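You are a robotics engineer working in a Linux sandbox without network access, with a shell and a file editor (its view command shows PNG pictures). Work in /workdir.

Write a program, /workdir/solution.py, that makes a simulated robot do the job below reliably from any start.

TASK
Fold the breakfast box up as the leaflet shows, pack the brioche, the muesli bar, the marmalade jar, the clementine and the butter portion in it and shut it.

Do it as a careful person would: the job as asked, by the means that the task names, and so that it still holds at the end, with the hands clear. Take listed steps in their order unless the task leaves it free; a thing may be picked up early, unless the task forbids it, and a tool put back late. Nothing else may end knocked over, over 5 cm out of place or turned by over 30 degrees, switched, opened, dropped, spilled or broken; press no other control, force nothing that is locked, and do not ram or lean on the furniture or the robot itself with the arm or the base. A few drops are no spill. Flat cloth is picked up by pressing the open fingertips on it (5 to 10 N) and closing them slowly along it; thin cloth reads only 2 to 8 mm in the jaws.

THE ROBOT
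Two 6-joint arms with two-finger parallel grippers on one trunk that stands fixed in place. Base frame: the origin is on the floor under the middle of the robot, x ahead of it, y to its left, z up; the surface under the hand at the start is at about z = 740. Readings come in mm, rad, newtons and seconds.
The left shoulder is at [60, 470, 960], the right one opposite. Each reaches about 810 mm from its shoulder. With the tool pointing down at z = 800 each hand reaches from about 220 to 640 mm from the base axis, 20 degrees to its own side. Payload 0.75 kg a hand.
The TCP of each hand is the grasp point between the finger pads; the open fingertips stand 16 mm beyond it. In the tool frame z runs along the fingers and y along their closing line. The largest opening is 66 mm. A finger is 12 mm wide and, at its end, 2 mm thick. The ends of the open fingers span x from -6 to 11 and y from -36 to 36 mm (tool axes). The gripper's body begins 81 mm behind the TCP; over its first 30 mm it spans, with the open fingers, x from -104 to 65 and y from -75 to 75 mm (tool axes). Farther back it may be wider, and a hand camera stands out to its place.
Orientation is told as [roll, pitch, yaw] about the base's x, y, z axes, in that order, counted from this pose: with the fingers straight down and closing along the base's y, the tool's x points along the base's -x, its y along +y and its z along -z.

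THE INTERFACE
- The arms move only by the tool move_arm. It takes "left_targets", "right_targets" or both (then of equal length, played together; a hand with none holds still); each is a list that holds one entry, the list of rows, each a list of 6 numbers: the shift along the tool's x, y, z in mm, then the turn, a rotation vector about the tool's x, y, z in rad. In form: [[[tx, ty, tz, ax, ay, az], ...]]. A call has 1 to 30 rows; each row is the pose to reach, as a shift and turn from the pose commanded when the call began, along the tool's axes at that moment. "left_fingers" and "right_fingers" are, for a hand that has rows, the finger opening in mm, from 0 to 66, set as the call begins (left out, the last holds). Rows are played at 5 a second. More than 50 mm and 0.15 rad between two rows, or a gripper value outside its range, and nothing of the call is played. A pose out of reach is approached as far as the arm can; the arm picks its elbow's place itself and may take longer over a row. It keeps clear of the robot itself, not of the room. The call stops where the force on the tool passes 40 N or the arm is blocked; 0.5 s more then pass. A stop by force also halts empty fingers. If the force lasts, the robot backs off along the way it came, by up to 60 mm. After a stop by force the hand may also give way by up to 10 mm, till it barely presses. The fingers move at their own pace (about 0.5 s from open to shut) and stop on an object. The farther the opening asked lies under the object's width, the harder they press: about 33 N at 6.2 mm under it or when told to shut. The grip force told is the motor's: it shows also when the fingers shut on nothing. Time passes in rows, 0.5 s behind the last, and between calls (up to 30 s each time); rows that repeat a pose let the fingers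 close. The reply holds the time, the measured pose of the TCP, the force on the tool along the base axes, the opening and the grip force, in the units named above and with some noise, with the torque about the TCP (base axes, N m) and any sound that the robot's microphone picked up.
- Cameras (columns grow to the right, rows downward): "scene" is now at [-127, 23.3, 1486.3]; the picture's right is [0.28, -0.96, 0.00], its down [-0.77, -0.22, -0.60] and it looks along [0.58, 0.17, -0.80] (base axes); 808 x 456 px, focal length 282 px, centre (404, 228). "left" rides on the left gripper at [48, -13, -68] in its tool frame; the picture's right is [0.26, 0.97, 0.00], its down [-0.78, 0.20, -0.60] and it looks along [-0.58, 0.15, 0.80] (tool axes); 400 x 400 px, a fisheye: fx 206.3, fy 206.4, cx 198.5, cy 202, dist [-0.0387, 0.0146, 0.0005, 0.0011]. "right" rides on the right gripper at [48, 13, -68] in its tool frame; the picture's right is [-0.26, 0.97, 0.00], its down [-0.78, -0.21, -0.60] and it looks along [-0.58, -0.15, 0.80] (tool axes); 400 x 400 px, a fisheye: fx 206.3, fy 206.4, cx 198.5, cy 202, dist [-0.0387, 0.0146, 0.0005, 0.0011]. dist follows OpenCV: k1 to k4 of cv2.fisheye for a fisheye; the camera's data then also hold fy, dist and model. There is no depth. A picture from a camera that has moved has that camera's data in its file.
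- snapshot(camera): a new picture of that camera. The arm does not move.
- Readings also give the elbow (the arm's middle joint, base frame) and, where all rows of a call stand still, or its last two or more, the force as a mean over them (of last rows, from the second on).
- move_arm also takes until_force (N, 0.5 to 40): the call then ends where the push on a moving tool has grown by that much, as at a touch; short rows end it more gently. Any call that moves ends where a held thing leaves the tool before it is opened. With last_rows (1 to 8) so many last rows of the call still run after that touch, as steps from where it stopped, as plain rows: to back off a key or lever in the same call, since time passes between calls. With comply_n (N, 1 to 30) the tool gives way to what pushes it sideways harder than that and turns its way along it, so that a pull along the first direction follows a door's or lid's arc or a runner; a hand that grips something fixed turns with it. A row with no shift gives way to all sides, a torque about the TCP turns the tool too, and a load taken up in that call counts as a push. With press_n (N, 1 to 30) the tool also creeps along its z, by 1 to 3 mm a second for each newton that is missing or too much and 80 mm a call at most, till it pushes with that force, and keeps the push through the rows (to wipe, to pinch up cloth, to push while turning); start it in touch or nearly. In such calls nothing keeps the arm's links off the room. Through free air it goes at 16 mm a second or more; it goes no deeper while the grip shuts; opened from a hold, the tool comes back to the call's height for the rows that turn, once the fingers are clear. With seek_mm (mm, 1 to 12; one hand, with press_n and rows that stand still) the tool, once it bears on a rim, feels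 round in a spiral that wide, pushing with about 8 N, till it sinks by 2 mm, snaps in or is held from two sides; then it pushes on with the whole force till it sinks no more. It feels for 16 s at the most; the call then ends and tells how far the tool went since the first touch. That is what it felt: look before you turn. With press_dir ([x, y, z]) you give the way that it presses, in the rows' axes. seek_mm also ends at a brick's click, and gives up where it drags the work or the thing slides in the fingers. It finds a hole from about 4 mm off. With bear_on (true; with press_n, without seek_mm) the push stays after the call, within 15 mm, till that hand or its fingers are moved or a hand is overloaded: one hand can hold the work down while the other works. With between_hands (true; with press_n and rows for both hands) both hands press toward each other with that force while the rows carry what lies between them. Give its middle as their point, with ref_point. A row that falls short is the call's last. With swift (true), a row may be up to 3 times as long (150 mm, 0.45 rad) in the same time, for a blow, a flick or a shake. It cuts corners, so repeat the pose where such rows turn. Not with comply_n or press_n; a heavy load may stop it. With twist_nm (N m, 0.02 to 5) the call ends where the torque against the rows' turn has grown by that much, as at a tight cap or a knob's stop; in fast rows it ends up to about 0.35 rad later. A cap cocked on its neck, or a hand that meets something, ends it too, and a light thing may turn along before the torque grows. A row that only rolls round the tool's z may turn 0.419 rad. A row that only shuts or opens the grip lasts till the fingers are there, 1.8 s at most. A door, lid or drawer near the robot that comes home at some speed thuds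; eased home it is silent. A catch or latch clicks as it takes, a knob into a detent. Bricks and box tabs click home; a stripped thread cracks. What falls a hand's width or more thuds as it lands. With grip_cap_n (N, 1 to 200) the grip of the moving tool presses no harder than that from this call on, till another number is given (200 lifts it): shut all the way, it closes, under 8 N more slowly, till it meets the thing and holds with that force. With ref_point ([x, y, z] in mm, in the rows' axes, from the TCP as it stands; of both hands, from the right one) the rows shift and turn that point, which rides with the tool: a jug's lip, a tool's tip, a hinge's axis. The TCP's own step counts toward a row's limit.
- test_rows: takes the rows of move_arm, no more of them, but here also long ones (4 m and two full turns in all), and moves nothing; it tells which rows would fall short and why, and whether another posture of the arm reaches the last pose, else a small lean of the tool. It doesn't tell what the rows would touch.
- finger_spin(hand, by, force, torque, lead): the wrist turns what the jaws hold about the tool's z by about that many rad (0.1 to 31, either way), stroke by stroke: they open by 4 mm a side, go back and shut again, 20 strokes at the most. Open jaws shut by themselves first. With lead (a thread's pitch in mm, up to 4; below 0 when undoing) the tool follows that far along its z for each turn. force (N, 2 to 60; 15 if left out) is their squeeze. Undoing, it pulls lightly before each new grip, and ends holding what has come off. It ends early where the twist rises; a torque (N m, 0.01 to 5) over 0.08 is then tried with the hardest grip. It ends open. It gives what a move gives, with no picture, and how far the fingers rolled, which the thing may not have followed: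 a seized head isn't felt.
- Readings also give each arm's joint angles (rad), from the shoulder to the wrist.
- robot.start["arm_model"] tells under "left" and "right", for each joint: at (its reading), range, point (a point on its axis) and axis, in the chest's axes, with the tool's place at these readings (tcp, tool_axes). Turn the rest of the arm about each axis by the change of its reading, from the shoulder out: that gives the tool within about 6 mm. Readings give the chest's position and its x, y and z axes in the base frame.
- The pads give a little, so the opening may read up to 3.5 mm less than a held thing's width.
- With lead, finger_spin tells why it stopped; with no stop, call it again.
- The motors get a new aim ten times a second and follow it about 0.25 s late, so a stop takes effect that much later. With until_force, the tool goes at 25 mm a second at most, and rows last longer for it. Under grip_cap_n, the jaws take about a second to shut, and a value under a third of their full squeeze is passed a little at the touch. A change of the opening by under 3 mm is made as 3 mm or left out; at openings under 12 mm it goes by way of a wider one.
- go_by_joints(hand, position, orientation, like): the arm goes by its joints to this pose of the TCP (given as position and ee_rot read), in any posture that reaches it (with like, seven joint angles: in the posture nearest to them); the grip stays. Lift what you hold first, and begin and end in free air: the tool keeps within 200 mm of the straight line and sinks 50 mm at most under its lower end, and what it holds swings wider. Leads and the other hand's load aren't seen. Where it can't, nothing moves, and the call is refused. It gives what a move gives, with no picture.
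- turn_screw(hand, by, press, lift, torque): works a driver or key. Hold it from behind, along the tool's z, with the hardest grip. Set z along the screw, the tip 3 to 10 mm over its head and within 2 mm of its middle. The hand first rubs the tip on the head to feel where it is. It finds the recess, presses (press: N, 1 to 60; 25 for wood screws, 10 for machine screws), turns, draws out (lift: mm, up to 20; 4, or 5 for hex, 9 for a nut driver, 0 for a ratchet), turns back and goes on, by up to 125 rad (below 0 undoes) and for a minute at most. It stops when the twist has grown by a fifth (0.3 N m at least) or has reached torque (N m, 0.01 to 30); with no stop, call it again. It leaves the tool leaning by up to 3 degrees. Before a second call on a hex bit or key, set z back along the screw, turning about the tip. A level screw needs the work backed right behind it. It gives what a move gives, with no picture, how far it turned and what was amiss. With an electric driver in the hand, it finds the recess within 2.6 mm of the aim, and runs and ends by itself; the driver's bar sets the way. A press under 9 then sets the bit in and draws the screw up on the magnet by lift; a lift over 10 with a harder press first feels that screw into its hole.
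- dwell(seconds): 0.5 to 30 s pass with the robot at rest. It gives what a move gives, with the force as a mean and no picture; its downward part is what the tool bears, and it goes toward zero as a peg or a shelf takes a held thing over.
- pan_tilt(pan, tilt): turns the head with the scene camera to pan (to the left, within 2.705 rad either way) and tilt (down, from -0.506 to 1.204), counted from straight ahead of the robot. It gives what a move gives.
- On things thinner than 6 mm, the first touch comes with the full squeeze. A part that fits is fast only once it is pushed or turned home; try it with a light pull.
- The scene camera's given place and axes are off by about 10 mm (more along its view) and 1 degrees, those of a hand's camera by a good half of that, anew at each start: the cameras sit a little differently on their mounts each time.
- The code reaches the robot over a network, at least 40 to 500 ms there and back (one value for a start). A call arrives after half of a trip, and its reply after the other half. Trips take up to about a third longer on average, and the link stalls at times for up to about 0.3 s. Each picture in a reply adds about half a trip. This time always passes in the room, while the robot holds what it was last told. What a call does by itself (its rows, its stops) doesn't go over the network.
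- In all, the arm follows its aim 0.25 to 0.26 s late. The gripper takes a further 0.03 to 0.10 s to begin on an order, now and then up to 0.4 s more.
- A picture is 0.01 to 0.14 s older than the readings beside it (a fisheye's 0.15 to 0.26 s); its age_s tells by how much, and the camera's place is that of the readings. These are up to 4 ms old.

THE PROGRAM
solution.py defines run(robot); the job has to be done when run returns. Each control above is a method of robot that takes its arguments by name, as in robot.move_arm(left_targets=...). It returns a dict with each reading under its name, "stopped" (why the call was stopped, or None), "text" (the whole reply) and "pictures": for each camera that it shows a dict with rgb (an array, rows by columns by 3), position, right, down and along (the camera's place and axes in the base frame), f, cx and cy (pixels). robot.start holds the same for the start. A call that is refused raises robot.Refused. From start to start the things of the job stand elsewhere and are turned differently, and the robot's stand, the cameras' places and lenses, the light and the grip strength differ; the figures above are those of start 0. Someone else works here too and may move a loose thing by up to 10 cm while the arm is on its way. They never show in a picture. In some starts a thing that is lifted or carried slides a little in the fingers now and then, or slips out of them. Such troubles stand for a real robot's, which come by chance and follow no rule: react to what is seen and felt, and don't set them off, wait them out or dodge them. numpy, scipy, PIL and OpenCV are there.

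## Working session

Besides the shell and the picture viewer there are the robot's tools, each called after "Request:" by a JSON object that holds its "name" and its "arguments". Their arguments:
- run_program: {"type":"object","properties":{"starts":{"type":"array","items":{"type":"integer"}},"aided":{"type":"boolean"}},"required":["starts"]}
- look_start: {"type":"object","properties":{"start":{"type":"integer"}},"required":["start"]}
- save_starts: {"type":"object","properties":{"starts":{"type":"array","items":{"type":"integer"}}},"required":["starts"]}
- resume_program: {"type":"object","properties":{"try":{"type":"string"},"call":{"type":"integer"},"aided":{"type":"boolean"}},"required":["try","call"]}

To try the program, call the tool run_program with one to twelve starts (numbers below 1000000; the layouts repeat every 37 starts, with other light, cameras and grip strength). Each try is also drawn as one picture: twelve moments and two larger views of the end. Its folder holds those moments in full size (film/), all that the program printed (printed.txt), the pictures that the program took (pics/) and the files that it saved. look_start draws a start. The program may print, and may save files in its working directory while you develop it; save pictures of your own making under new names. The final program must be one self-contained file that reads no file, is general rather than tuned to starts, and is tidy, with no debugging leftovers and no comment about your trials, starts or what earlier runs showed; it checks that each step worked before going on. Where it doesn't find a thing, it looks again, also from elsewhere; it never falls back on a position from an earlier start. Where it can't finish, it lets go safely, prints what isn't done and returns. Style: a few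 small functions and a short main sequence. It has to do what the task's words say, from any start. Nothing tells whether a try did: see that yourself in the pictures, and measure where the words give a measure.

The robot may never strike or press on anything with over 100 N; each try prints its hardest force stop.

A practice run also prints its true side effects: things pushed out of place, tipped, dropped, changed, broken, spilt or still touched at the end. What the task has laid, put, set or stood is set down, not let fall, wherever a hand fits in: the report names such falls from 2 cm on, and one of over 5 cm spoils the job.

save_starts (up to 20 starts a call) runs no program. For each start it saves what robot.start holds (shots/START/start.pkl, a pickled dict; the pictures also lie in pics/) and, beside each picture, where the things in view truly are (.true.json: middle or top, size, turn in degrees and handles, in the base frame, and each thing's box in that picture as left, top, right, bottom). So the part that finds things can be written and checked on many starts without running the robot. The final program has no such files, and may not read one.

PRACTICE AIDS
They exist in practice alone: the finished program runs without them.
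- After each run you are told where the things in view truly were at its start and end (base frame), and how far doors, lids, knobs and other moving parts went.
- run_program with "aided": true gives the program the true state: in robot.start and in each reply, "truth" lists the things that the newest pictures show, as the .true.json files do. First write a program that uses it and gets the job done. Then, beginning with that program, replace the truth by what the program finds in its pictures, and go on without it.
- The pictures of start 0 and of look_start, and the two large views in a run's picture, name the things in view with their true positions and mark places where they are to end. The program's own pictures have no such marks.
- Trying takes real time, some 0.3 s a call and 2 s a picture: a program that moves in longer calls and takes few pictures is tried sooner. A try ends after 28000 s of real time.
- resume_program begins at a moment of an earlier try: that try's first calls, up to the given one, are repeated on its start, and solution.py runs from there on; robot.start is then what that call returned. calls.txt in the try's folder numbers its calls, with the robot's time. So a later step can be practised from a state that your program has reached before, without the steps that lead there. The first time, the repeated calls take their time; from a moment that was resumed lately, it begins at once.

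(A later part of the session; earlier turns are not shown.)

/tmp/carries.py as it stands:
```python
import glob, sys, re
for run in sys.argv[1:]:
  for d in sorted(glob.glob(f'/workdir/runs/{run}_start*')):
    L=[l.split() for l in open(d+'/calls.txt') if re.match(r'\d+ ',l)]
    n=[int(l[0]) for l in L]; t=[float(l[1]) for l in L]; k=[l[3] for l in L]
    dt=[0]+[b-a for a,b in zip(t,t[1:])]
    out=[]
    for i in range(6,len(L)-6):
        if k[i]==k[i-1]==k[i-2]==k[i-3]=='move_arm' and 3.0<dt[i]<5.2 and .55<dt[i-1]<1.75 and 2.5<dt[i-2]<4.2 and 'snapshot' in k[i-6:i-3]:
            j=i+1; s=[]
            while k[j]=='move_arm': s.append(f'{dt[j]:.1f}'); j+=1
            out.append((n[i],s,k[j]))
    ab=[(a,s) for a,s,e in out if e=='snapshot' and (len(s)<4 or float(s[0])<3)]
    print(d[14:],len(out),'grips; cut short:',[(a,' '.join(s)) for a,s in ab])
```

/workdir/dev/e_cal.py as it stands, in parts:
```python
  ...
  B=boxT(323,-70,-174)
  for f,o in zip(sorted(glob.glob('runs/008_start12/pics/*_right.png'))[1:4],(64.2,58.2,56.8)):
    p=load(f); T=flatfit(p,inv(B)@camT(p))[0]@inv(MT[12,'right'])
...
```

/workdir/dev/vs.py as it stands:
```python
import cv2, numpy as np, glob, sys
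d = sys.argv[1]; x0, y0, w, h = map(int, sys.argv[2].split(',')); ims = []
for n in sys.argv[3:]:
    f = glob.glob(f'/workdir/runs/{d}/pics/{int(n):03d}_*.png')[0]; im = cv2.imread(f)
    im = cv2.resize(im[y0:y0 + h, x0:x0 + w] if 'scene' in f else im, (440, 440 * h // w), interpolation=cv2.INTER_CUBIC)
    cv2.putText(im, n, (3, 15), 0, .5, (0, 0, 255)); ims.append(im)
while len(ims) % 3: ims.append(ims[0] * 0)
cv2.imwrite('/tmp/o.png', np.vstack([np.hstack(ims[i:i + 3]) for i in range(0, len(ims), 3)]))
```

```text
truly, at the end (base frame, mm): breakfast box middle [370.0, -142.0, 741.0], turned 180.0 degrees; brioche middle [338.0, -206.0, 760.0], turned -178.0 degrees; breakfast box inside top [370.0, -144.0, 743.0], turned 180.0 degrees; muesli bar middle [357.0, -139.0, 752.0], turned -1.0 degrees; marmalade jar middle [588.0, 238.0, 760.0], turned -112.0 degrees; clementine middle [330.0, -92.0, 762.0], turned -135.0 degrees; butter portion middle [427.0, -185.0, 751.0], turned -90.0 degrees; breakfast box lid flap middle [369.0, -443.0, 882.0], turned to 77.8 degrees (shut 90.0, open 0.0); breakfast box left lid wing middle [467.0, -362.0, 836.0], turned to 88.4 degrees (shut 90.0, open 0.0); breakfast box lid middle [369.0, -369.0, 815.0], turned to -1.5 degrees (shut 90.0, open 0.0); breakfast box right lid wing middle [271.0, -361.0, 836.0], turned to 87.1 degrees (shut 90.0, open 0.0); leaflet middle [646.0, -325.0, 873.0], turned -93.0 degrees; name card middle [305.0, 517.0, 766.0], turned -89.0 degrees; hopper lid middle [421.0, 536.0, 756.0], turned -89.0 degrees; breakfast box left back ear middle [442.0, -238.0, 771.0], turned to 85.4 degrees (shut 90.0, open 0.0); breakfast box back wall middle [369.0, -264.0, 756.0], turned to 30.1 degrees (shut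 90.0, open 0.0)
truly, parts that move: breakfast box front wall turns from 90 (shut) to 0 (open) degrees: -0 at the start, -2.4 to 90.8 on the way, 89.6 at the end; breakfast box wall top turns from 90 (shut) to 0 (open) degrees: -0 at the start, -0.9 to 94.2 on the way, 82.3 at the end; breakfast box left side turns from 90 (shut) to 0 (open) degrees: 0 at the start, -0.1 to 144.4 on the way, 88.8 at the end; breakfast box inner wall turns from 90 (shut) to 0 (open) degrees: -0 at the start, -0.7 to 113.9 on the way, 96.9 at the end; breakfast box left front ear turns from 90 (shut) to 0 (open) degrees: -0 at the start, -18.4 to 146.8 on the way, 89.6 at the end; breakfast box right front ear turns from 90 (shut) to 0 (open) degrees: -0 at the start, -23.1 to 149.9 on the way, 89.6 at the end; breakfast box right side turns from 90 (shut) to 0 (open) degrees: 0 at the start, 0 to 145.7 on the way, 89.7 at the end; breakfast box back wall turns from 90 (shut) to 0 (open) degrees: -0 at the start, -0.5 to 87.8 on the way, 30.1 at the end
Trouble: not packed: marmalade jar
Trouble: not packed: marmalade jar
Trouble: not packed: marmalade jar
Not done: pack the food; shut the lid

start 3710: the program ran to its end; ended at 1656 s after 829 calls; force stops 0; side effects: none; picture: runs/149_start3710/film.png
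truly, at the start (base frame, mm): breakfast box middle [264.0, -195.0, 741.0], turned 165.0 degrees; brioche middle [520.0, 138.0, 757.0], turned -144.0 degrees; breakfast box inside top [263.0, -197.0, 743.0], turned 165.0 degrees; muesli bar middle [335.0, 146.0, 749.0], turned 98.0 degrees; marmalade jar middle [547.0, -38.0, 760.0], turned 106.0 degrees; clementine middle [412.0, 190.0, 759.0], turned 159.0 degrees; butter portion middle [246.0, 106.0, 748.0], turned 155.0 degrees; breakfast box inner wall middle [314.0, -12.0, 741.0], turned to -0.0 degrees (shut 90.0, open 0.0); breakfast box front wall middle [297.0, -74.0, 741.0], turned to -0.0 degrees (shut 90.0, open 0.0); breakfast box wall top middle [305.0, -43.0, 741.0], turned to -0.0 degrees (shut 90.0, open 0.0); breakfast box right front ear middle [170.0, -43.0, 741.0], turned to -0.0 degrees (shut 90.0, open 0.0); breakfast box right side middle [137.0, -161.0, 741.0], turned to 0.0 degrees (shut 90.0, open 0.0); breakfast box left front ear middle [422.0, -111.0, 741.0], turned to -0.0 degrees (shut 90.0, open 0.0); breakfast box left side middle [390.0, -230.0, 741.0], turned to 0.0 degrees (shut 90.0, open 0.0); breakfast box back wall middle [230.0, -317.0, 741.0], turned to -0.0 degrees (shut 90.0, open 0.0); breakfast box left back ear middle [357.0, -348.0, 741.0], turned to 0.0 degrees (shut 90.0, open 0.0)
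truly, at the end (base frame, mm): breakfast box middle [348.0, -155.0, 741.0], turned 179.0 degrees; brioche middle [330.0, -218.0, 760.0], turned -1.0 degrees; breakfast box inside top [348.0, -157.0, 743.0], turned 179.0 degrees; muesli bar middle [342.0, -156.0, 752.0], turned 179.0 degrees; marmalade jar middle [624.0, -78.0, 760.0], turned 111.0 degrees; clementine middle [305.0, -103.0, 762.0], turned -82.0 degrees; butter portion middle [410.0, -197.0, 751.0], turned -90.0 degrees; breakfast box lid flap middle [344.0, -457.0, 879.0], turned to 78.6 degrees (shut 90.0, open 0.0); breakfast box left lid wing middle [442.0, -377.0, 835.0], turned to 89.2 degrees (shut 90.0, open 0.0); breakfast box lid middle [345.0, -384.0, 813.0], turned to -1.0 degrees (shut 90.0, open 0.0); breakfast box right lid wing middle [247.0, -375.0, 835.0], turned to 88.3 degrees (shut 90.0, open 0.0); leaflet middle [627.0, -341.0, 873.0], turned -84.0 degrees; breakfast box left back ear middle [419.0, -252.0, 771.0], turned to 85.3 degrees (shut 90.0, open 0.0); breakfast box back wall middle [346.0, -277.0, 756.0], turned to 28.9 degrees (shut 90.0, open 0.0); name card middle [326.0, 567.0, 766.0], turned -92.0 degrees; hopper lid middle [442.0, 581.0, 756.0], turned -92.0 degrees
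truly, parts that move: breakfast box inner wall turns from 90 (shut) to 0 (open) degrees: -0 at the start, -0.5 to 111.9 on the way, 94.2 at the end; breakfast box front wall turns from 90 (shut) to 0 (open) degrees: -0 at the start, -1.8 to 90.6 on the way, 89.5 at the end; breakfast box wall top turns from 90 (shut) to 0 (open) degrees: -0 at the start, -0.6 to 94.1 on the way, 85 at the end; breakfast box right front ear turns from 90 (shut) to 0 (open) degrees: -0 at the start, -22.2 to 150 on the way, 89.6 at the end; breakfast box right side turns from 90 (shut) to 0 (open) degrees: 0 at the start, -0.1 to 145.3 on the way, 88.9 at the end; breakfast box left front ear turns from 90 (shut) to 0 (open) degrees: -0 at the start, -21.5 to 148.4 on the way, 89.6 at the end; breakfast box left side turns from 90 (shut) to 0 (open) degrees: 0 at the start, -0.4 to 145.6 on the way, 89.7 at the end; breakfast box back wall turns from 90 (shut) to 0 (open) degrees: -0 at the start, -0.8 to 88.6 on the way, 28.9 at the end
Trouble: not packed: marmalade jar
Trouble: not packed: marmalade jar
Trouble: not packed: marmalade jar
Not done: pack the food; shut the lid

start 3711: the program ran to its end; ended at 1635 s after 660 calls; force stops 1, the hardest at 40 N; side effects: none; picture: runs/149_start3711/film.png
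truly, at the start (base frame, mm): breakfast box middle [418.0, -91.0, 741.0], turned 170.0 degrees; brioche middle [334.0, 310.0, 757.0], turned -150.0 degrees; breakfast box inside top [418.0, -93.0, 743.0], turned 170.0 degrees; muesli bar middle [325.0, 193.0, 749.0], turned 157.0 degrees; marmalade jar middle [459.0, 266.0, 760.0], turned -6.0 degrees; clementine middle [586.0, 126.0, 759.0], turned -39.0 degrees; butter portion middle [232.0, 42.0, 748.0], turned -8.0 degrees; breakfast box inner wall middle [450.0, 96.0, 741.0], turned to -0.0 degrees (shut 90.0, open 0.0); breakfast box right front ear middle [310.0, 52.0, 741.0], turned to -0.0 degrees (shut 90.0, open 0.0); breakfast box right side middle [289.0, -69.0, 741.0], turned to 0.0 degrees (shut 90.0, open 0.0); breakfast box wall top middle [445.0, 65.0, 741.0], turned to -0.0 degrees (shut 90.0, open 0.0); breakfast box front wall middle [439.0, 33.0, 741.0], turned to -0.0 degrees (shut 90.0, open 0.0); breakfast box right back ear middle [268.0, -190.0, 741.0], turned to 0.0 degrees (shut 90.0, open 0.0); breakfast box back wall middle [396.0, -215.0, 741.0], turned to -0.0 degrees (shut 90.0, open 0.0); breakfast box left side middle [547.0, -113.0, 741.0], turned to 0.0 degrees (shut 90.0, open 0.0); breakfast box left front ear middle [567.0, 7.0, 741.0], turned to -0.0 degrees (shut 90.0, open 0.0)
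truly, at the end (base frame, mm): breakfast box middle [394.0, -106.0, 741.0], turned -173.0 degrees; brioche middle [380.0, -168.0, 760.0], turned -172.0 degrees; breakfast box inside top [395.0, -107.0, 743.0], turned -173.0 degrees; muesli bar middle [382.0, -104.0, 752.0], turned -175.0 degrees; marmalade jar middle [432.0, -52.0, 763.0], turned 119.0 degrees; clementine middle [349.0, -60.0, 762.0], turned -62.0 degrees; butter portion middle [460.0, -137.0, 751.0], turned 96.0 degrees; breakfast box back wall middle [406.0, -202.0, 771.0], turned to 88.5 degrees (shut 90.0, open 0.0); breakfast box right back ear middle [333.0, -207.0, 771.0], turned to 89.5 degrees (shut 90.0, open 0.0); breakfast box left back ear middle [477.0, -190.0, 771.0], turned to 89.5 degrees (shut 90.0, open 0.0); breakfast box lid middle [395.0, -112.0, 796.0], turned to 93.5 degrees (shut 90.0, open 0.0); name card middle [307.0, 672.0, 766.0], turned -85.0 degrees; name card middle [259.0, 668.0, 766.0], turned -85.0 degrees; hopper lid middle [421.0, 699.0, 756.0], turned -85.0 degrees; breakfast box right lid wing middle [298.0, -121.0, 773.0], turned to 89.5 degrees (shut 90.0, open 0.0); card holder middle [283.0, 670.0, 748.0], turned -85.0 degrees
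truly, parts that move: breakfast box inner wall turns from 90 (shut) to 0 (open) degrees: -0 at the start, -0.2 to 116 on the way, 99 at the end; breakfast box right front ear turns from 90 (shut) to 0 (open) degrees: -0 at the start, -21 to 149.5 on the way, 89.6 at the end; breakfast box right side turns from 90 (shut) to 0 (open) degrees: 0 at the start, 0 to 145.3 on the way, 89.6 at the end; breakfast box wall top turns from 90 (shut) to 0 (open) degrees: -0 at the start, -0.4 to 93.5 on the way, 80.2 at the end; breakfast box front wall turns from 90 (shut) to 0 (open) degrees: -0 at the start, -1.9 to 91.2 on the way, 89.6 at the end; breakfast box right back ear turns from 90 (shut) to 0 (open) degrees: 0 at the start, -22.6 to 149.8 on the way, 89.5 at the end; breakfast box back wall turns from 90 (shut) to 0 (open) degrees: -0 at the start, -1.1 to 90.4 on the way, 88.5 at the end; breakfast box left side turns from 90 (shut) to 0 (open) degrees: 0 at the start, -0.1 to 145.9 on the way, 89.6 at the end
The box is folded, packed and shut.

start 3712: the program ran to its end; ended at 1812 s after 709 calls; force stops 0; side effects: none; picture: runs/149_start3712/film.png
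truly, at the start (base frame, mm): breakfast box middle [323.0, -70.0, 741.0], turned -174.0 degrees; brioche middle [386.0, 334.0, 757.0], turned -118.0 degrees; breakfast box inside top [323.0, -72.0, 743.0], turned -174.0 degrees; muesli bar middle [596.0, 299.0, 749.0], turned 87.0 degrees; marmalade jar middle [608.0, 126.0, 760.0], turned 90.0 degrees; clementine middle [518.0, 130.0, 759.0], turned 10.0 degrees; butter portion middle [489.0, 202.0, 748.0], turned 21.0 degrees; breakfast box front wall middle [309.0, 55.0, 741.0], turned to -0.0 degrees (shut 90.0, open 0.0); breakfast box right side middle [193.0, -85.0, 741.0], turned to 0.0 degrees (shut 90.0, open 0.0); breakfast box wall top middle [305.0, 87.0, 741.0], turned to -0.0 degrees (shut 90.0, open 0.0); breakfast box right front ear middle [180.0, 37.0, 741.0], turned to -0.0 degrees (shut 90.0, open 0.0); breakfast box inner wall middle [302.0, 119.0, 741.0], turned to -0.0 degrees (shut 90.0, open 0.0); breakfast box left side middle [453.0, -56.0, 741.0], turned to 0.0 degrees (shut 90.0, open 0.0); breakfast box back wall middle [337.0, -195.0, 741.0], turned to -0.0 degrees (shut 90.0, open 0.0); breakfast box left front ear middle [439.0, 66.0, 741.0], turned to -0.0 degrees (shut 90.0, open 0.0); breakfast box right back ear middle [206.0, -207.0, 741.0], turned to 0.0 degrees (shut 90.0, open 0.0)
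truly, at the end (base frame, mm): breakfast box inside top [408.0, -103.0, 743.0], turned 165.0 degrees; breakfast box left back ear middle [455.0, -210.0, 771.0], turned to 89.5 degrees (shut 90.0, open 0.0); breakfast box back wall middle [384.0, -196.0, 771.0], turned to 87.7 degrees (shut 90.0, open 0.0); breakfast box right back ear middle [315.0, -173.0, 771.0], turned to 89.5 degrees (shut 90.0, open 0.0); breakfast box lid middle [407.0, -108.0, 801.0], turned to 91.0 degrees (shut 90.0, open 0.0); breakfast box left lid wing middle [502.0, -129.0, 779.0], turned to 90.6 degrees (shut 90.0, open 0.0); name card middle [346.0, 697.0, 766.0], turned -89.0 degrees; breakfast box left side middle [507.0, -127.0, 771.0], turned to 89.5 degrees (shut 90.0, open 0.0); name card middle [298.0, 696.0, 766.0], turned -89.0 degrees; card holder middle [322.0, 697.0, 748.0], turned -89.0 degrees
truly, parts that move: breakfast box front wall turns from 90 (shut) to 0 (open) degrees: -0 at the start, -2.9 to 90.9 on the way, 89.6 at the end; breakfast box right side turns from 90 (shut) to 0 (open) degrees: 0 at the start, -0.1 to 146.1 on the way, 89.5 at the end; breakfast box wall top turns from 90 (shut) to 0 (open) degrees: -0 at the start, -1.4 to 92.3 on the way, 78.2 at the end; breakfast box right front ear turns from 90 (shut) to 0 (open) degrees: -0 at the start, -22.9 to 147.9 on the way, 89.6 at the end; breakfast box inner wall turns from 90 (shut) to 0 (open) degrees: -0 at the start, -1.2 to 122.3 on the way, 101 at the end; breakfast box left side turns from 90 (shut) to 0 (open) degrees: 0 at the start, -0.3 to 145.5 on the way, 89.5 at the end; breakfast box back wall turns from 90 (shut) to 0 (open) degrees: -0 at the start, -0.5 to 90.4 on the way, 87.7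 at the end; breakfast box left front ear turns from 90 (shut) to 0 (open) degrees: -0 at the start, -21.2 to 141.3 on the way, 89.6 at the end
The box is folded, packed and shut.

start 3713: the program ran to its end; ended at 1561 s after 641 calls; force stops 1, the hardest at 40 N; side effects: none; picture: runs/149_start3713/film.png
truly, at the start (base frame, mm): breakfast box middle [427.0, -179.0, 741.0], turned -180.0 degrees; brioche middle [333.0, 143.0, 757.0], turned 28.0 degrees; breakfast box inside top [427.0, -180.0, 743.0], turned -180.0 degrees; muesli bar middle [447.0, 148.0, 749.0], turned -79.0 degrees; marmalade jar middle [568.0, 164.0, 760.0], turned 104.0 degrees; clementine middle [578.0, 85.0, 759.0], turned 144.0 degrees; butter portion middle [249.0, 5.0, 748.0], turned -146.0 degrees; breakfast box inner wall middle [425.0, 11.0, 741.0], turned to -0.0 degrees (shut 90.0, open 0.0); breakfast box right side middle [296.0, -180.0, 741.0], turned to 0.0 degrees (shut 90.0, open 0.0); breakfast box wall top middle [425.0, -20.0, 741.0], turned to -0.0 degrees (shut 90.0, open 0.0); breakfast box right front ear middle [295.0, -57.0, 741.0], turned to -0.0 degrees (shut 90.0, open 0.0); breakfast box front wall middle [426.0, -53.0, 741.0], turned to -0.0 degrees (shut 90.0, open 0.0); breakfast box right back ear middle [297.0, -302.0, 741.0], turned to 0.0 degrees (shut 90.0, open 0.0); breakfast box back wall middle [428.0, -304.0, 741.0], turned to -0.0 degrees (shut 90.0, open 0.0); breakfast box left side middle [557.0, -178.0, 741.0], turned to 0.0 degrees (shut 90.0, open 0.0); breakfast box left front ear middle [556.0, -55.0, 741.0], turned to -0.0 degrees (shut 90.0, open 0.0)
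truly, at the end (base frame, mm): breakfast box inside top [423.0, -181.0, 743.0], turned -179.0 degrees; breakfast box back wall middle [424.0, -276.0, 771.0], turned to 87.9 degrees (shut 90.0, open 0.0); breakfast box right back ear middle [352.0, -273.0, 771.0], turned to 89.5 degrees (shut 90.0, open 0.0); breakfast box left back ear middle [496.0, -272.0, 771.0], turned to 89.5 degrees (shut 90.0, open 0.0); name card middle [436.0, 583.0, 766.0], turned -93.0 degrees; name card middle [388.0, 586.0, 766.0], turned -93.0 degrees; breakfast box lid middle [423.0, -186.0, 797.0], turned to 93.9 degrees (shut 90.0, open 0.0); card holder middle [412.0, 585.0, 748.0], turned -93.0 degrees; breakfast box right lid wing middle [326.0, -184.0, 774.0], turned to 89.9 degrees (shut 90.0, open 0.0); breakfast box left lid wing middle [520.0, -182.0, 774.0], turned to 89.5 degrees (shut 90.0, open 0.0); hopper lid middle [553.0, 593.0, 756.0], turned -93.0 degrees; breakfast box right side middle [321.0, -180.0, 771.0], turned to 89.6 degrees (shut 90.0, open 0.0); breakfast box left side middle [525.0, -178.0, 771.0], turned to 89.6 degrees (shut 90.0, open 0.0); breakfast box wall top middle [422.0, -85.0, 800.0], turned to 82.2 degrees (shut 90.0, open 0.0)
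truly, parts that move: breakfast box inner wall turns from 90 (shut) to 0 (open) degrees: -0 at the start, -0.3 to 115.1 on the way, 97.1 at the end; breakfast box right side turns from 90 (shut) to 0 (open) degrees: 0 at the start, -0.1 to 145.2 on the way, 89.6 at the end; breakfast box wall top turns from 90 (shut) to 0 (open) degrees: -0 at the start, -0.5 to 92.2 on the way, 82.2 at the end; breakfast box right front ear turns from 90 (shut) to 0 (open) degrees: -0 at the start, -22.8 to 149.7 on the way, 89.6 at the end; breakfast box front wall turns from 90 (shut) to 0 (open) degrees: -0 at the start, -2 to 90.7 on the way, 89.6 at the end; breakfast box right back ear turns from 90 (shut) to 0 (open) degrees: 0 at the start, -21 to 149.4 on the way, 89.5 at the end; breakfast box back wall turns from 90 (shut) to 0 (open) degrees: -0 at the start, -0.8 to 88.8 on the way, 87.9 at the end; breakfast box left side turns from 90 (shut) to 0 (open) degrees: 0 at the start, -0.2 to 145.6 on the way, 89.6 at the end
The box is folded, packed and shut.

start 3714: the program ran to its end; ended at 1870 s after 731 calls; force stops 2, the hardest at 42 N; side effects: none; picture: runs/149_start3714/film.png
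truly, at the start (base frame, mm): breakfast box middle [383.0, -285.0, 741.0], turned -162.0 degrees; brioche middle [333.0, 151.0, 757.0], turned 38.0 degrees; breakfast box inside top [383.0, -287.0, 743.0], turned -162.0 degrees; muesli bar middle [450.0, 67.0, 749.0], turned 108.0 degrees; marmalade jar middle [569.0, 118.0, 760.0], turned 103.0 degrees; clementine middle [539.0, -74.0, 759.0], turned -147.0 degrees; butter portion middle [334.0, 17.0, 748.0], turned 111.0 degrees; breakfast box front wall middle [345.0, -165.0, 741.0], turned to -0.0 degrees (shut 90.0, open 0.0); breakfast box wall top middle [335.0, -134.0, 741.0], turned to -0.0 degrees (shut 90.0, open 0.0); breakfast box inner wall middle [326.0, -104.0, 741.0], turned to -0.0 degrees (shut 90.0, open 0.0); breakfast box left front ear middle [470.0, -129.0, 741.0], turned to -0.0 degrees (shut 90.0, open 0.0); breakfast box right front ear middle [221.0, -208.0, 741.0], turned to -0.0 degrees (shut 90.0, open 0.0); breakfast box left side middle [507.0, -246.0, 741.0], turned to 0.0 degrees (shut 90.0, open 0.0); breakfast box right side middle [258.0, -325.0, 741.0], turned to 0.0 degrees (shut 90.0, open 0.0); breakfast box back wall middle [421.0, -405.0, 741.0], turned to -0.0 degrees (shut 90.0, open 0.0); breakfast box left back ear middle [544.0, -363.0, 741.0], turned to 0.0 degrees (shut 90.0, open 0.0)
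truly, at the end (base frame, mm): breakfast box inside top [463.0, -187.0, 743.0], turned -179.0 degrees; name card middle [416.0, 492.0, 766.0], turned -92.0 degrees; name card middle [368.0, 494.0, 766.0], turned -92.0 degrees; breakfast box back wall middle [465.0, -283.0, 771.0], turned to 87.9 degrees (shut 90.0, open 0.0); breakfast box right back ear middle [392.0, -280.0, 771.0], turned to 89.5 degrees (shut 90.0, open 0.0); card holder middle [392.0, 493.0, 748.0], turned -92.0 degrees; breakfast box left back ear middle [537.0, -278.0, 771.0], turned to 89.5 degrees (shut 90.0, open 0.0); hopper lid middle [533.0, 505.0, 756.0], turned -92.0 degrees; breakfast box lid middle [463.0, -193.0, 798.0], turned to 93.2 degrees (shut 90.0, open 0.0); breakfast box right lid wing middle [366.0, -191.0, 775.0], turned to 90.1 degrees (shut 90.0, open 0.0); cereal chute middle [443.0, 661.0, 782.0], turned -92.0 degrees; cereal hopper middle [553.0, 638.0, 789.0], turned -92.0 degrees; breakfast box right side middle [361.0, -188.0, 771.0], turned to 89.6 degrees (shut 90.0, open 0.0); breakfast box left lid wing middle [560.0, -188.0, 775.0], turned to 90.0 degrees (shut 90.0, open 0.0); paddle wheel middle [344.0, 665.0, 760.0], turned -92.0 degrees; breakfast box left side middle [564.0, -184.0, 771.0], turned to 89.6 degrees (shut 90.0, open 0.0)
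truly, parts that move: breakfast box front wall turns from 90 (shut) to 0 (open) degrees: -0 at the start, -2.8 to 90.8 on the way, 89.6 at the end; breakfast box wall top turns from 90 (shut) to 0 (open) degrees: -0 at the start, -1.1 to 92.9 on the way, 80.7 at the end; breakfast box inner wall turns from 90 (shut) to 0 (open) degrees: -0 at the start, -0.9 to 117.2 on the way, 98.5 at the end; breakfast box left front ear turns from 90 (shut) to 0 (open) degrees: -0 at the start, -16.9 to 148.2 on the way, 89.6 at the end; breakfast box right front ear turns from 90 (shut) to 0 (open) degrees: -0 at the start, -21.9 to 149.1 on the way, 89.6 at the end; breakfast box left side turns from 90 (shut) to 0 (open) degrees: 0 at the start, -0.8 to 143.8 on the way, 89.6 at the end; breakfast box right side turns from 90 (shut) to 0 (open) degrees: 0 at the start, -0.1 to 145.7 on the way, 89.6 at the end; breakfast box back wall turns from 90 (shut) to 0 (open) degrees: -0 at the start, -1.7 to 88.7 on the way, 87.9 at the end
The box is folded, packed and shut.

start 3728: the program ran to its end; ended at 1725 s after 731 calls; force stops 0; side effects: none; picture: runs/149_start3728/film.png
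truly, at the start (base frame, mm): breakfast box middle [388.0, -158.0, 741.0], turned 161.0 degrees; brioche middle [304.0, 268.0, 757.0], turned -50.0 degrees; breakfast box inside top [387.0, -159.0, 743.0], turned 161.0 degrees; muesli bar middle [440.0, 236.0, 749.0], turned -99.0 degrees; marmalade jar middle [461.0, 119.0, 760.0], turned -98.0 degrees; clementine middle [536.0, 92.0, 759.0], turned -161.0 degrees; butter portion middle [527.0, 223.0, 748.0], turned 130.0 degrees; breakfast box right front ear middle [303.0, 0.0, 741.0], turned to -0.0 degrees (shut 90.0, open 0.0); breakfast box right side middle [264.0, -116.0, 741.0], turned to 0.0 degrees (shut 90.0, open 0.0); breakfast box inner wall middle [448.0, 22.0, 741.0], turned to -0.0 degrees (shut 90.0, open 0.0); breakfast box front wall middle [428.0, -38.0, 741.0], turned to -0.0 degrees (shut 90.0, open 0.0); breakfast box wall top middle [438.0, -8.0, 741.0], turned to -0.0 degrees (shut 90.0, open 0.0); breakfast box right back ear middle [225.0, -232.0, 741.0], turned to 0.0 degrees (shut 90.0, open 0.0); breakfast box back wall middle [348.0, -277.0, 741.0], turned to -0.0 degrees (shut 90.0, open 0.0); breakfast box left front ear middle [550.0, -83.0, 741.0], turned to -0.0 degrees (shut 90.0, open 0.0); breakfast box left side middle [511.0, -199.0, 741.0], turned to 0.0 degrees (shut 90.0, open 0.0)
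truly, at the end (base frame, mm): breakfast box inside top [406.0, -162.0, 743.0], turned 174.0 degrees; breakfast box back wall middle [396.0, -257.0, 771.0], turned to 87.8 degrees (shut 90.0, open 0.0); breakfast box left back ear middle [468.0, -261.0, 771.0], turned to 89.5 degrees (shut 90.0, open 0.0); breakfast box right back ear middle [324.0, -245.0, 771.0], turned to 89.5 degrees (shut 90.0, open 0.0); breakfast box lid middle [406.0, -167.0, 799.0], turned to 92.4 degrees (shut 90.0, open 0.0); name card middle [406.0, 637.0, 766.0], turned -89.0 degrees; name card middle [358.0, 636.0, 766.0], turned -89.0 degrees; breakfast box left lid wing middle [503.0, -174.0, 776.0], turned to 88.8 degrees (shut 90.0, open 0.0); card holder middle [382.0, 636.0, 748.0], turned -89.0 degrees; breakfast box left side middle [507.0, -171.0, 771.0], turned to 89.6 degrees (shut 90.0, open 0.0); breakfast box right lid wing middle [310.0, -153.0, 776.0], turned to 91.7 degrees (shut 90.0, open 0.0); hopper lid middle [522.0, 656.0, 756.0], turned -89.0 degrees; breakfast box right side middle [305.0, -149.0, 771.0], turned to 89.7 degrees (shut 90.0, open 0.0); breakfast box wall top middle [417.0, -67.0, 800.0], turned to 80.1 degrees (shut 90.0, open 0.0)
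truly, parts that move: breakfast box right front ear turns from 90 (shut) to 0 (open) degrees: -0 at the start, -24.9 to 149.2 on the way, 89.6 at the end; breakfast box right side turns from 90 (shut) to 0 (open) degrees: 0 at the start, -0.1 to 146.3 on the way, 89.7 at the end; breakfast box inner wall turns from 90 (shut) to 0 (open) degrees: -0 at the start, -0 to 121.6 on the way, 99 at the end; breakfast box front wall turns from 90 (shut) to 0 (open) degrees: -0 at the start, -2.6 to 91.3 on the way, 89.6 at the end; breakfast box wall top turns from 90 (shut) to 0 (open) degrees: -0 at the start, -0.1 to 94.1 on the way, 80.1 at the end; breakfast box right back ear turns from 90 (shut) to 0 (open) degrees: 0 at the start, -23.7 to 149.1 on the way, 89.5 at the end; breakfast box back wall turns from 90 (shut) to 0 (open) degrees: -0 at the start, -1.6 to 90.4 on the way, 87.8 at the end; breakfast box left front ear turns from 90 (shut) to 0 (open) degrees: -0 at the start, -15.8 to 144.6 on the way, 89.6 at the end
The box is folded, packed and shut.
```

```bash
cd /workdir; cat dev/p8_job.py | sed -n 1,90p; sed -n '/^def likeness/,$p' dev/p4_see.py; ls runs/149_start3710/pics | grep png | sed 's/_scene.png/s/;s/_left.png/L/;s/_right.png/R/' | sort -n | tr '\n' ' '
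```

```text
# ---------------------------------------------------------------- the job

def outlooks(arm, target):
    """Varied poses of a hand, well above the table, from which its camera sees the target."""
    way = (target - arm.shoulder)[:2]
    far = np.clip(np.linalg.norm(way) - 30, 420, 610)
    for radius, swing, height, tilt, roll in ((280, 0, 290, (far - 400) / 7, 0), (far - 40, 14, 200, 20, -85),
                                              (far, 0, 110, 25, -20), (far - 40, -12, 200, 20, 60), (far, 0, 230, 45, 145)):
        p = arm.shoulder[:2] + radius * rz(swing * DEG)[:2, :2] @ unit(way)
        yield reaching(arm, (min(p[0], 460), p[1], TABLE + height), tilt) @ pose(R=rz(-roll * DEG))


class Job:
    """The robot and what it knows of the room and the box."""

    def __init__(self, robot):
        self.body, self.room, self.box, self.head, self.creased = Body(robot), None, None, None, []

    def view(self, arm=None):
        if arm is None:
            return View(self.body.picture("scene"), self.head)
        self.body.wait(0.5)
        return View(self.body.picture(arm.name), arm.forward(arm.q + arm.offsets) @ arm.mount)

    def look(self, arm, ranges={}):
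        """Finds the box in the views of a hand and the head. Tells whether it is seen to lie on the table."""
        views = [self.view(arm), self.view()]
        self.box = track(self.box, views, ranges)
        seen, missed = support(self.box, views)
        return missed.sum() < 0.85 * seen.sum()

    def seek(self, food, view, others, middle=(480, 80), span=400):
        """Looks for a food on the table, and in the tray if it was left there, but not at these others. Tells if it is seen."""
        def vacant(points):
            (x, y, _), eye = apply(inv(self.room.table), points).T, view.frame[:3, 3]
            around = (points + grid((-15, 15), (-15, 15), [food.slab[2] / 2])[:, None]).reshape(-1, 3)
            card = np.sort(first_hit(self.box.frames(), eye, around).reshape(4, -1), 0)[1]
            in_sight = np.isinf(card) & (self.room.gap(np.linspace(points, eye, 16)).min(0) > 0)
            in_sight |= food.left_inside & (tray_gap(self.box, points) < -12)
            return in_sight & (x > 0) & (x < TABLE_SIZE[0]) & (y < TABLE_SIZE[1]) & (nearest(others, points) > 8)
        mask = unlike_card(view, self.box) if food.left_inside else 1
        frame, clearness = find_food(food, view, mask, vacant, middle, span); dbg_food(self, food, view, frame, clearness)
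        seen = clearness > (food.clearness if view.distant else 0.28)
        if seen:
            food.packed = tray_gap(self.box, frame[:3, 3]) < -12
            food.frame = raised(frame, CARD * food.packed)
        return seen

    def locate_food(self, views, foods=None):
        """Finds these foods, or those that aren't packed yet, in as many of these views as it takes."""
        foods, found = foods or self.room.loose, []
        rest = [food for food in self.room.food if food not in foods]
        for view in views:
            for food in foods:
                if food not in found and self.seek(food, view, found + rest):
                    found.append(food)
            if len(found) == len(foods):
                break
        return found

    def overviews(self):
        """Views of the table: by the head, and then by the hands from ever new places."""
        yield self.view()
        for arm, target in ((self.body.left, (350, 100, TABLE)), (self.body.right, (500, -100, TABLE))):
            for T in outlooks(arm, target):
                self.body.travel(arm, raised(T, 40), 66)
                view = self.view(arm)
                self.body.retire(arm)
                yield view

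    def survey(self):
        body = self.body
        body.play({arm: arm.swing([drawn_up(arm.goal), drawn_up(np.eye(6)[0] * 0.15)]) for arm in body.arms}, free=True)
        for pan in (-0.1, -0.5, 0.3):
            body.robot.pan_tilt(pan=pan, tilt=0.85)
            body.wait(0.5)
            scene = self.view()
            blank, clearness = find_blank(scene)
            if clearness > 0.12:
                break
        else:
            raise Trouble("the blank is not to be seen")
        shots = {arm: [] for arm in body.arms}
        for arm in body.arms:
            for T in outlooks(arm, apply(blank, (0, 40, 0))):
                body.swing(arm, [arm.joints_for(T)], 66)
                shots[arm].append((self.view(arm), arm.q, arm.opening))
            body.retire(arm)
def likeness(view, colours):
    """How much each pixel looks like one of these colours, from 0 to 1."""
    table = sample(view.tone, view.project(grid(range(220, 700, 12), range(-200, 400, 12), [TABLE])))
    red, green, blue = np.moveaxis(view.tone - np.median(table[table[:, 2] >= np.sort(table[:, 2])[-50] - 0.2], 0), -1, 0)
    ratios = ((red - green) + 1j * (green - blue))[..., None] / np.array(colours)
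    alike = np.interp(np.abs(ratios), (0.3, 0.7, 1.5, 2.6), (0, 1, 1, 0)) * np.exp(-(ratios.imag * np.abs(colours) / 0.11) ** 2)
    return (alike * (ratios.real > 0)).max(-1).astype(np.float32) * (view.rgb.max(-1) > 60)


def unlike_card(view, box):
    """How much each pixel differs from the box's floor, from 0 to 1."""
    floor = sample(view.tone, view.project(apply(box.frame, grid(range(-70, 91, 10), range(-150, 61, 10), [CARD]))))
    brown = floor[:, 0] - floor[:, 2]
    red, green, blue = np.moveaxis(view.tone - np.median(floor[brown >= min(0.3, brown.max())], 0), -1, 0)
    return np.clip((np.linalg.norm([red - green, green - blue, np.maximum(red - 0.08, 0)], axis=0) - 0.11) / 0.04, 0, 1)


def find_food(food, view, mask, vacant, middle, span):
    """The frame at which a food shows best in a vacant part of the table, and how well it does, from 0 to 1."""
    patches = []
    for slab, colours in food.patches:
        points = grid(*(np.linspace(-1, 1, 5 + side // 5) * (side / 2 + 9) for side in slab[:2]), [0])
        weights = np.clip(-slab_gap(points, *slab) / 4, -1, 1)
        patches.append((likeness(view, colours) * mask, points + UP * slab[2], weights / weights[weights > 0].sum()))

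    def score(places):
        fits = [sample(image, view.project(spread(places, points))) @ weights for image, points, weights in patches]
        return np.maximum(fits, 0).prod(0) ** (1 / len(fits)) * vacant(lying(places)[:, :3, 3])
    place, best = search(score, (*middle, 0), (span, span, 0 if food.round else 90), (13, 13, 20), 4)
    return lying(place), best
000L 000R 000s 005s 008L 012L 015L 019L 023L 028R 032R 035R 039R 043R 045s 046s 053L 066s 072L 086s 090R 091s 097R 098s 101R 102s 113R 114s 115s 120R 121s 127R 128s 133R 134s 142R 143s 151R 152s 162R 163s 166R 167s 176R 177s 180R 181s 191R 192s 193s 198L 201s 205R 206s 212R 213s 217R 218s 229R 230s 231s 235R 236s 242R 243s 246R 247s 254R 255s 262R 263s 272R 273s 276R 277s 285R 286s 289R 290s 299R 300s 301s 304R 305s 311R 312s 318R 319s 330R 331s 342R 343s 354R 355s 365s 369R 370s 390R 391s 406R 407s 419R 420s 430R 431s 432s 435R 436s 444R 445s 446s 449R 450s 456R 457s 461L 462s 468R 469s 479s 483R 484s 490R 491s 495L 496s 502R 503s 513s 517L 518s 524R 525s 534s 536s 537s 541L 549L 550s 554s 555s 559L 569s 570s 573R 581R 582s 586s 587s 590L 600s 601s 605R 613R 614s 618s 619s 623L 633s 634s 637R 645R 646s 650s 651s 653s 654s 656s 657s 659s 660s 662s 663s 665s 666s 668s 669s 671s 672s 674s 675s 677s 678s 680s 681s 683s 684s 686s 687s 689s 690s 692s 693s 695s 696s 698s 699s 705s 706s 708s 709s 711s 712s 714s 715s 717s 718s 720s 721s 723s 724s 726s 727s 729s 730s 732s 733s 735s 736s 738s 739s 741s 742s 744s 745s 747s 748s 750s 751s 753s 754s 756s 757s 759s 760s 762s 763s 765s 766s 768s 769s 771s 772s 774s 775s 777s 778s 784s 785s 787s 788s 790s 791s 793s 794s 796s 797s 799s 800s 802s 803s 805s 806s 808s 809s 811s 812s 814s 815s 817s 818s 820s 821s 823s 824s 826s 827s 829s 830s 832s 833s 835s 836s 838s 839s 841s 842s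 844s 845s 847s 848s 850s 851s 853s 854s 856s 857s 863s 
```

```bash
cd /workdir; python dev/vs.py 149_start3710 260,190,270,170 005 086 193 301 432 537 587 651 863
```

```text
(no output)
```

View /tmp/o.png

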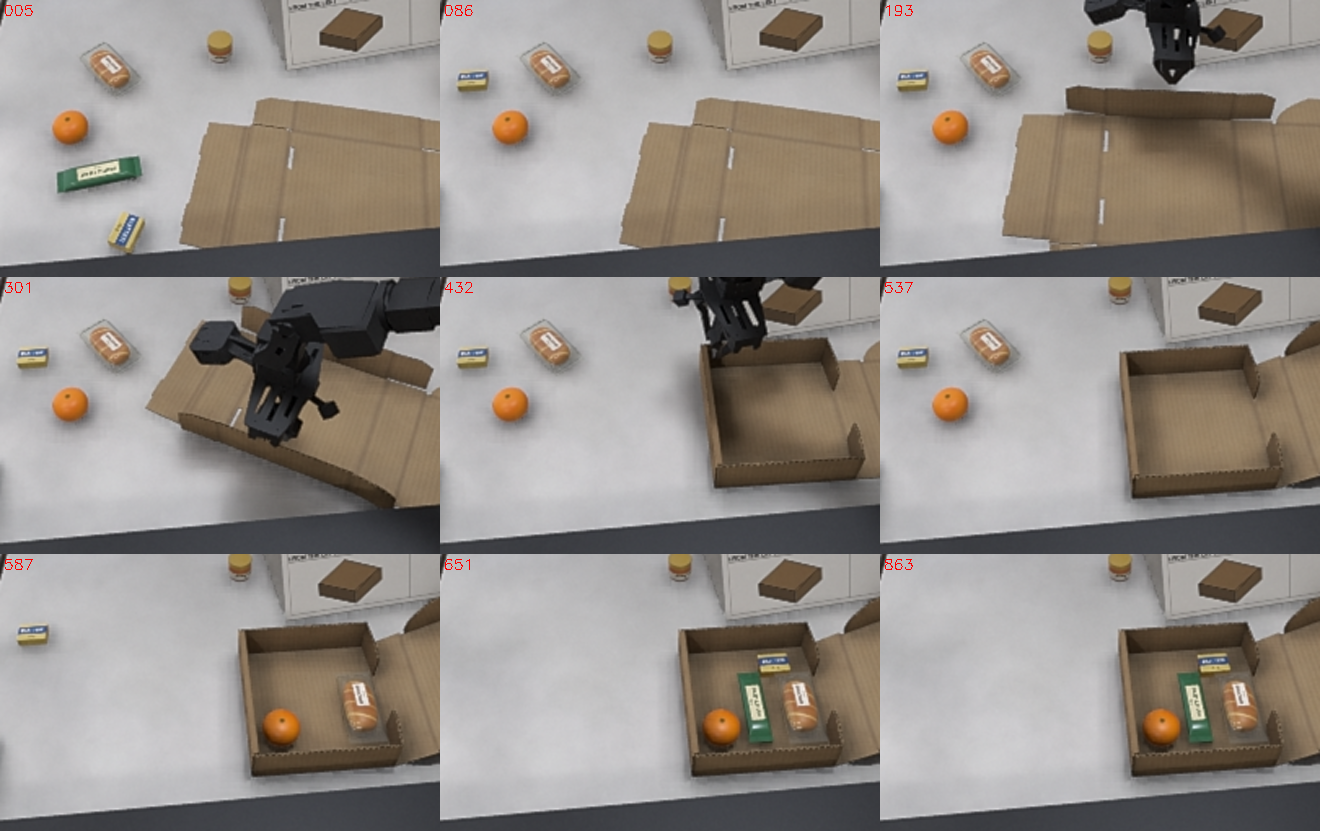

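```bash
cd /workdir; cat dev/p3_room.py
```

```text
# ---------------------------------------------------------------- room to work in

HAND = np.array([(x, y, z, 1) for xs, w, zs in (((-32, 24), 75, (-86, -112)), ((-108,), 22, (-101, -151)),
                                                ((61,), 28, (-72, -110)), ((-45, 45), 45, (-260,)))
                 for x in xs for y in (-w, w) for z in zs], float).T
LEAFLET_WIDTH, LEAFLET_HEIGHT, LEAFLET_SLOPE = 420.0, 270.0, 0.45


def platform_gap(points):
    """How far points lie from the robot's own platform, which overhangs the table."""
    return np.maximum(points[..., 0] - 190, np.abs(points[..., 2] - 805) - 45)


class Room:
    """What stands round the box: the leaflet, the table with the wall on its right, and the food."""

    def __init__(self, leaflet, table):
        self.leaflet, self.table, self.food = leaflet, table, breakfast()

    @property
    def loose(self):
        return [food for food in self.food if not food.packed]

    def gap(self, points):
        x, y, z = np.moveaxis(apply(inv(self.leaflet), points), -1, 0)
        leaflet = np.maximum(np.maximum(LEAFLET_SLOPE * z - x, np.abs(y) - LEAFLET_WIDTH / 2), z - LEAFLET_HEIGHT)
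        return np.minimum(leaflet, apply(inv(self.table), points)[..., 1])

    def eases(self, arm, path, on_card=True):
        """For each way round of the hand: 1 or more if the path is comfortable, under 0 if it can't be done."""
        out, path = [], np.concatenate([backed(path[..., :1, :, :], 60), path], -3)
        inset, _, height = np.moveaxis(apply(inv(self.table), path[..., :3, 3]), -1, 0)
        backing = np.minimum(np.where(height < 4, inset / 15 - 1.3, np.inf), (path[..., 0, 3] - 250) / 25) + 3 * (not on_card)
        for flip in FLIPS:
            points = np.swapaxes((path @ flip)[..., :3, :] @ HAND, -1, -2)
            gap = np.minimum(np.minimum(self.gap(points) - 5, platform_gap(points)), 20 * (points[..., 2] - TABLE - CARD))
            q = arm.joints_for(path @ flip)
            slack, jump = np.minimum(q - Q_LOW, Q_HIGH - q).min(-1), np.abs(np.diff(q, axis=-2)).max((-1, -2)) > 4
            out.append(np.min([slack / 0.16, gap.min(-1) / 15, backing], (0, -1)) - 3 * jump)
        return np.array(out)

    def ease(self, arm, path):
        return self.eases(arm, path).max(0)

    def easiest(self, box, arm, *plans):
        return max(plans, key=lambda plan: min(self.ease(arm, plan(box)), 1))

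    def footing(self, box, frames):
        """Like ease, for the box lying at each of these frames."""
        points = Box(np.eye(4), box.angles).points(3) @ np.swapaxes(frames[:, :3, :3], 1, 2) + frames[:, None, :3, 3]
        gap = np.minimum(self.gap(points) - 8, np.where(points[..., 2] > TABLE + 8, platform_gap(points), np.inf))
        score = np.minimum(gap.min(1) / 15, apply(inv(self.table), points[:, :12])[..., 0].min(1) / 30)
        return np.minimum(score, np.maximum(0.7 + nearest(self.loose, points).min(1) / 100, 0.6))

    def best_frame(self, box, tasks, turns, later):
        """Where the box should lie for these tasks: each is an arm and the plans that it can choose from."""
        frames = np.array([box.frame] + [pose((x, y, TABLE), rz(a * DEG)) for x in range(320, 521, 15)
                                         for y in range(-340, 61, 20) for a in turns])
        score = np.minimum(self.footing(box, frames), self.footing(box.folded(later), frames)).clip(None, 1)
        for arm, *plans in tasks:
            alive = score > min(score.max() - 1, -0.7)
            frames = frames[alive]
            eases = [self.ease(arm, frames[:, None] @ plan(Box(np.eye(4), box.angles))) for plan in plans]
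            score = np.minimum(score[alive], np.max(eases, 0))
        way = np.linalg.norm((frames - box.frame)[:, :2] * (200, 0, 0, 1), axis=(1, 2))
        return frames[np.argmax(score - way / 1500 - 0.2 * (way > 0))]

    def swept(self, box, goal, tasks):
        """The points, low over the table, that the box passes on its way to a goal and the hands in their tasks there."""
        points, there = [Box(blend(box.frame, goal, t), box.angles).points() for t in np.linspace(0, 1, 8)], Box(goal, box.angles)
        hand = np.concatenate([HAND[:3].T * (1, y, 1) * size for y, size in grid(np.linspace(-1, 1, 7), (0.4, 0.7, 1))])
        for arm, *plans in tasks:
            path = self.easiest(there, arm, *plans)(there)
            points += [apply(T @ FLIPS[np.argmax(self.eases(arm, path))], hand) - 10 * UP for T in path]
        points = np.concatenate(points)
        return points[points[:, 2] < TABLE + 65]
```

```bash
cd /workdir; python dev/vs.py 149_start3710 290,160,270,170 218 231 236 247 263 277 286 290 300; for s in 3705 3709; do ls runs/149_start$s/pics | grep png | sed 's/_scene.png/s/;s/_left.png/L/;s/_right.png/R/' | sort -n | awk '$1+0>480 && $1+0<830' | tr '\n' ' '; echo; done; python /tmp/carries.py 149; sed -n '/^def place_box/,/^def press_blank/p' solution.py
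```

```text
481R 482s 486R 487s 495R 496s 497s 502R 512s 516R 517s 523R 524s 529L 530s 536R 537s 547s 551L 552s 558R 559s 569s 573L 574s 581R 582s 591s 595R 596s 602R 603s 605s 606s 609R 617R 618s 622s 623s 627R 636R 637s 641s 642s 646R 654R 655s 659s 660s 664R 673s 674s 677L 681L 685L 689L 693L 698R 702R 706R 711R 715R 720R 728R 729s 733s 734s 738L 742L 746L 750L 754L 758R 762R 766R 770R 775R 779L 788s 789s 792L 796L 800L 804L 808L 812R 816R 820R 824R 828R 
486R 487s 497R 498s 499s 503R 504s 510R 511s 515R 516s 524R 525s 526s 530R 531s 537R 538s 542L 543s 549R 550s 560s 564R 565s 571R 572s 576L 577s 584R 585s 595s 599L 600s 607R 608s 617s 621R 622s 628R 629s 631s 632s 636L 644L 645s 649s 650s 654L 662s 663s 666L 670L 674L 678L 681L 684L 687L 689s 690s 693L 697L 701L 705L 715s 716s 719L 723L 727L 732R 740R 741s 745s 746s 749L 753L 757L 761L 771s 772s 775L 779L 783L 787R 795R 796s 800s 801s 804L 808L 812L 816L 826s 827s 
149_start3703 13 grips; cut short: [(643, '2.9 3.2 4.7'), (683, '2.6 3.3 4.9')]
149_start3704 10 grips; cut short: []
149_start3705 11 grips; cut short: [(637, '3.9 3.4 4.7')]
149_start3706 14 grips; cut short: []
149_start3708 13 grips; cut short: []
149_start3709 13 grips; cut short: [(628, '3.8 3.3 2.6')]
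149_start3710 9 grips; cut short: []
149_start3711 8 grips; cut short: []
149_start3712 10 grips; cut short: []
149_start3713 9 grips; cut short: []
149_start3714 12 grips; cut short: []
149_start3728 11 grips; cut short: []
def place_box(job, tasks, handles, turns=range(-42, 29, 7), later={}):
    """Moves the box, by the best of these handles, to where the arms can do these tasks and later folds have room."""
    body, room, arm = job.body, job.room, job.body.right
    job.locate_food([job.view()])
    for _ in range(3):
        eases = [room.ease(arm, plan(job.box)) for plan in handles]
        plans = [plan for plan, ease in zip(handles, eases) if ease >= min(0.2, max(eases))]
        goal = room.best_frame(job.box, tasks + [(arm, *plans)], turns, later)
        clear_way(job, room.swept(job.box, goal, tasks))
        if np.allclose(goal, job.box.frame):
            return
        way = np.array([blend(job.box.frame, goal, t) for t in np.linspace(0, 1, 12)]) @ inv(job.box.frame)
        eases = [room.eases(arm, way @ plan(job.box)[0]) for plan in plans]
        best = np.argmax([min(e.max(), 1) for e in eases])
        hand = handles[plans[best]](job, arm, plans[best], FLIPS[np.argmax(eases[best])])[0]
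        lift, force = (0, -8 * UP) if plans[best] is plan_slide else (2, 0 * UP)
        body.move(arm, [(raised(blend(job.box.frame, goal, t) @ inv(job.box.frame) @ hand, lift), force)
                        for t in np.linspace(0, 1, 6)], 10)
        job.box.frame = goal
        let_go(job, arm, min(66, arm.opening + 22))
        look_back(job, arm)


def press_blank(job, arm, plan, flip):
```

View /tmp/o.png

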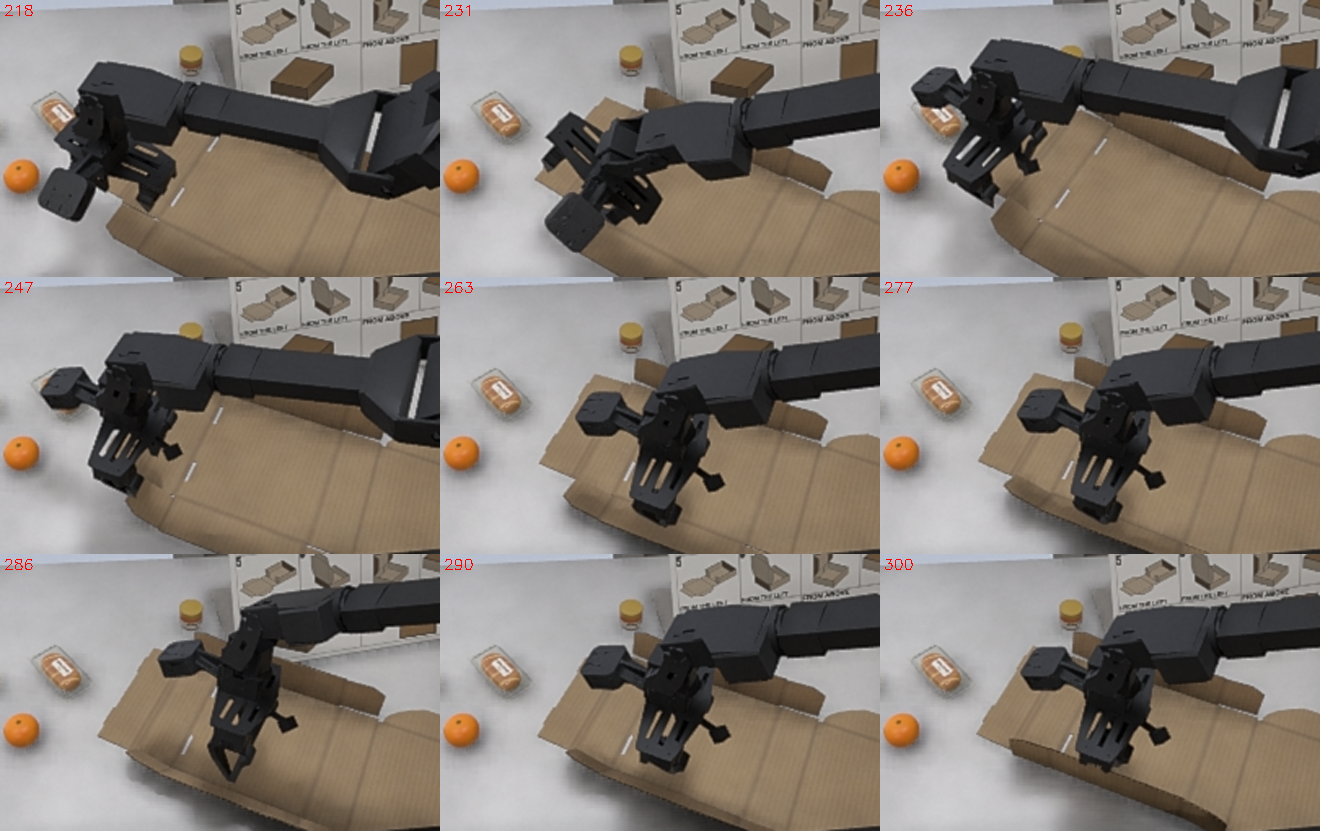

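```bash
cd /workdir; python dev/vs.py 149_start3710 290,150,220,200 193 198 201; cp /tmp/o.png /tmp/a.png; python dev/vs.py 149_start3705 250,170,260,236 660 664 673; cp /tmp/o.png /tmp/b.png; python dev/vs.py 149_start3709 250,150,260,236 650 654 662 666 670 674 689 705 715; python -c "
import cv2,numpy as np
cv2.imwrite('/tmp/o.png',np.vstack([cv2.imread('/tmp/%s.png'%k) for k in 'abo']))"
```

```text
(no output)
```

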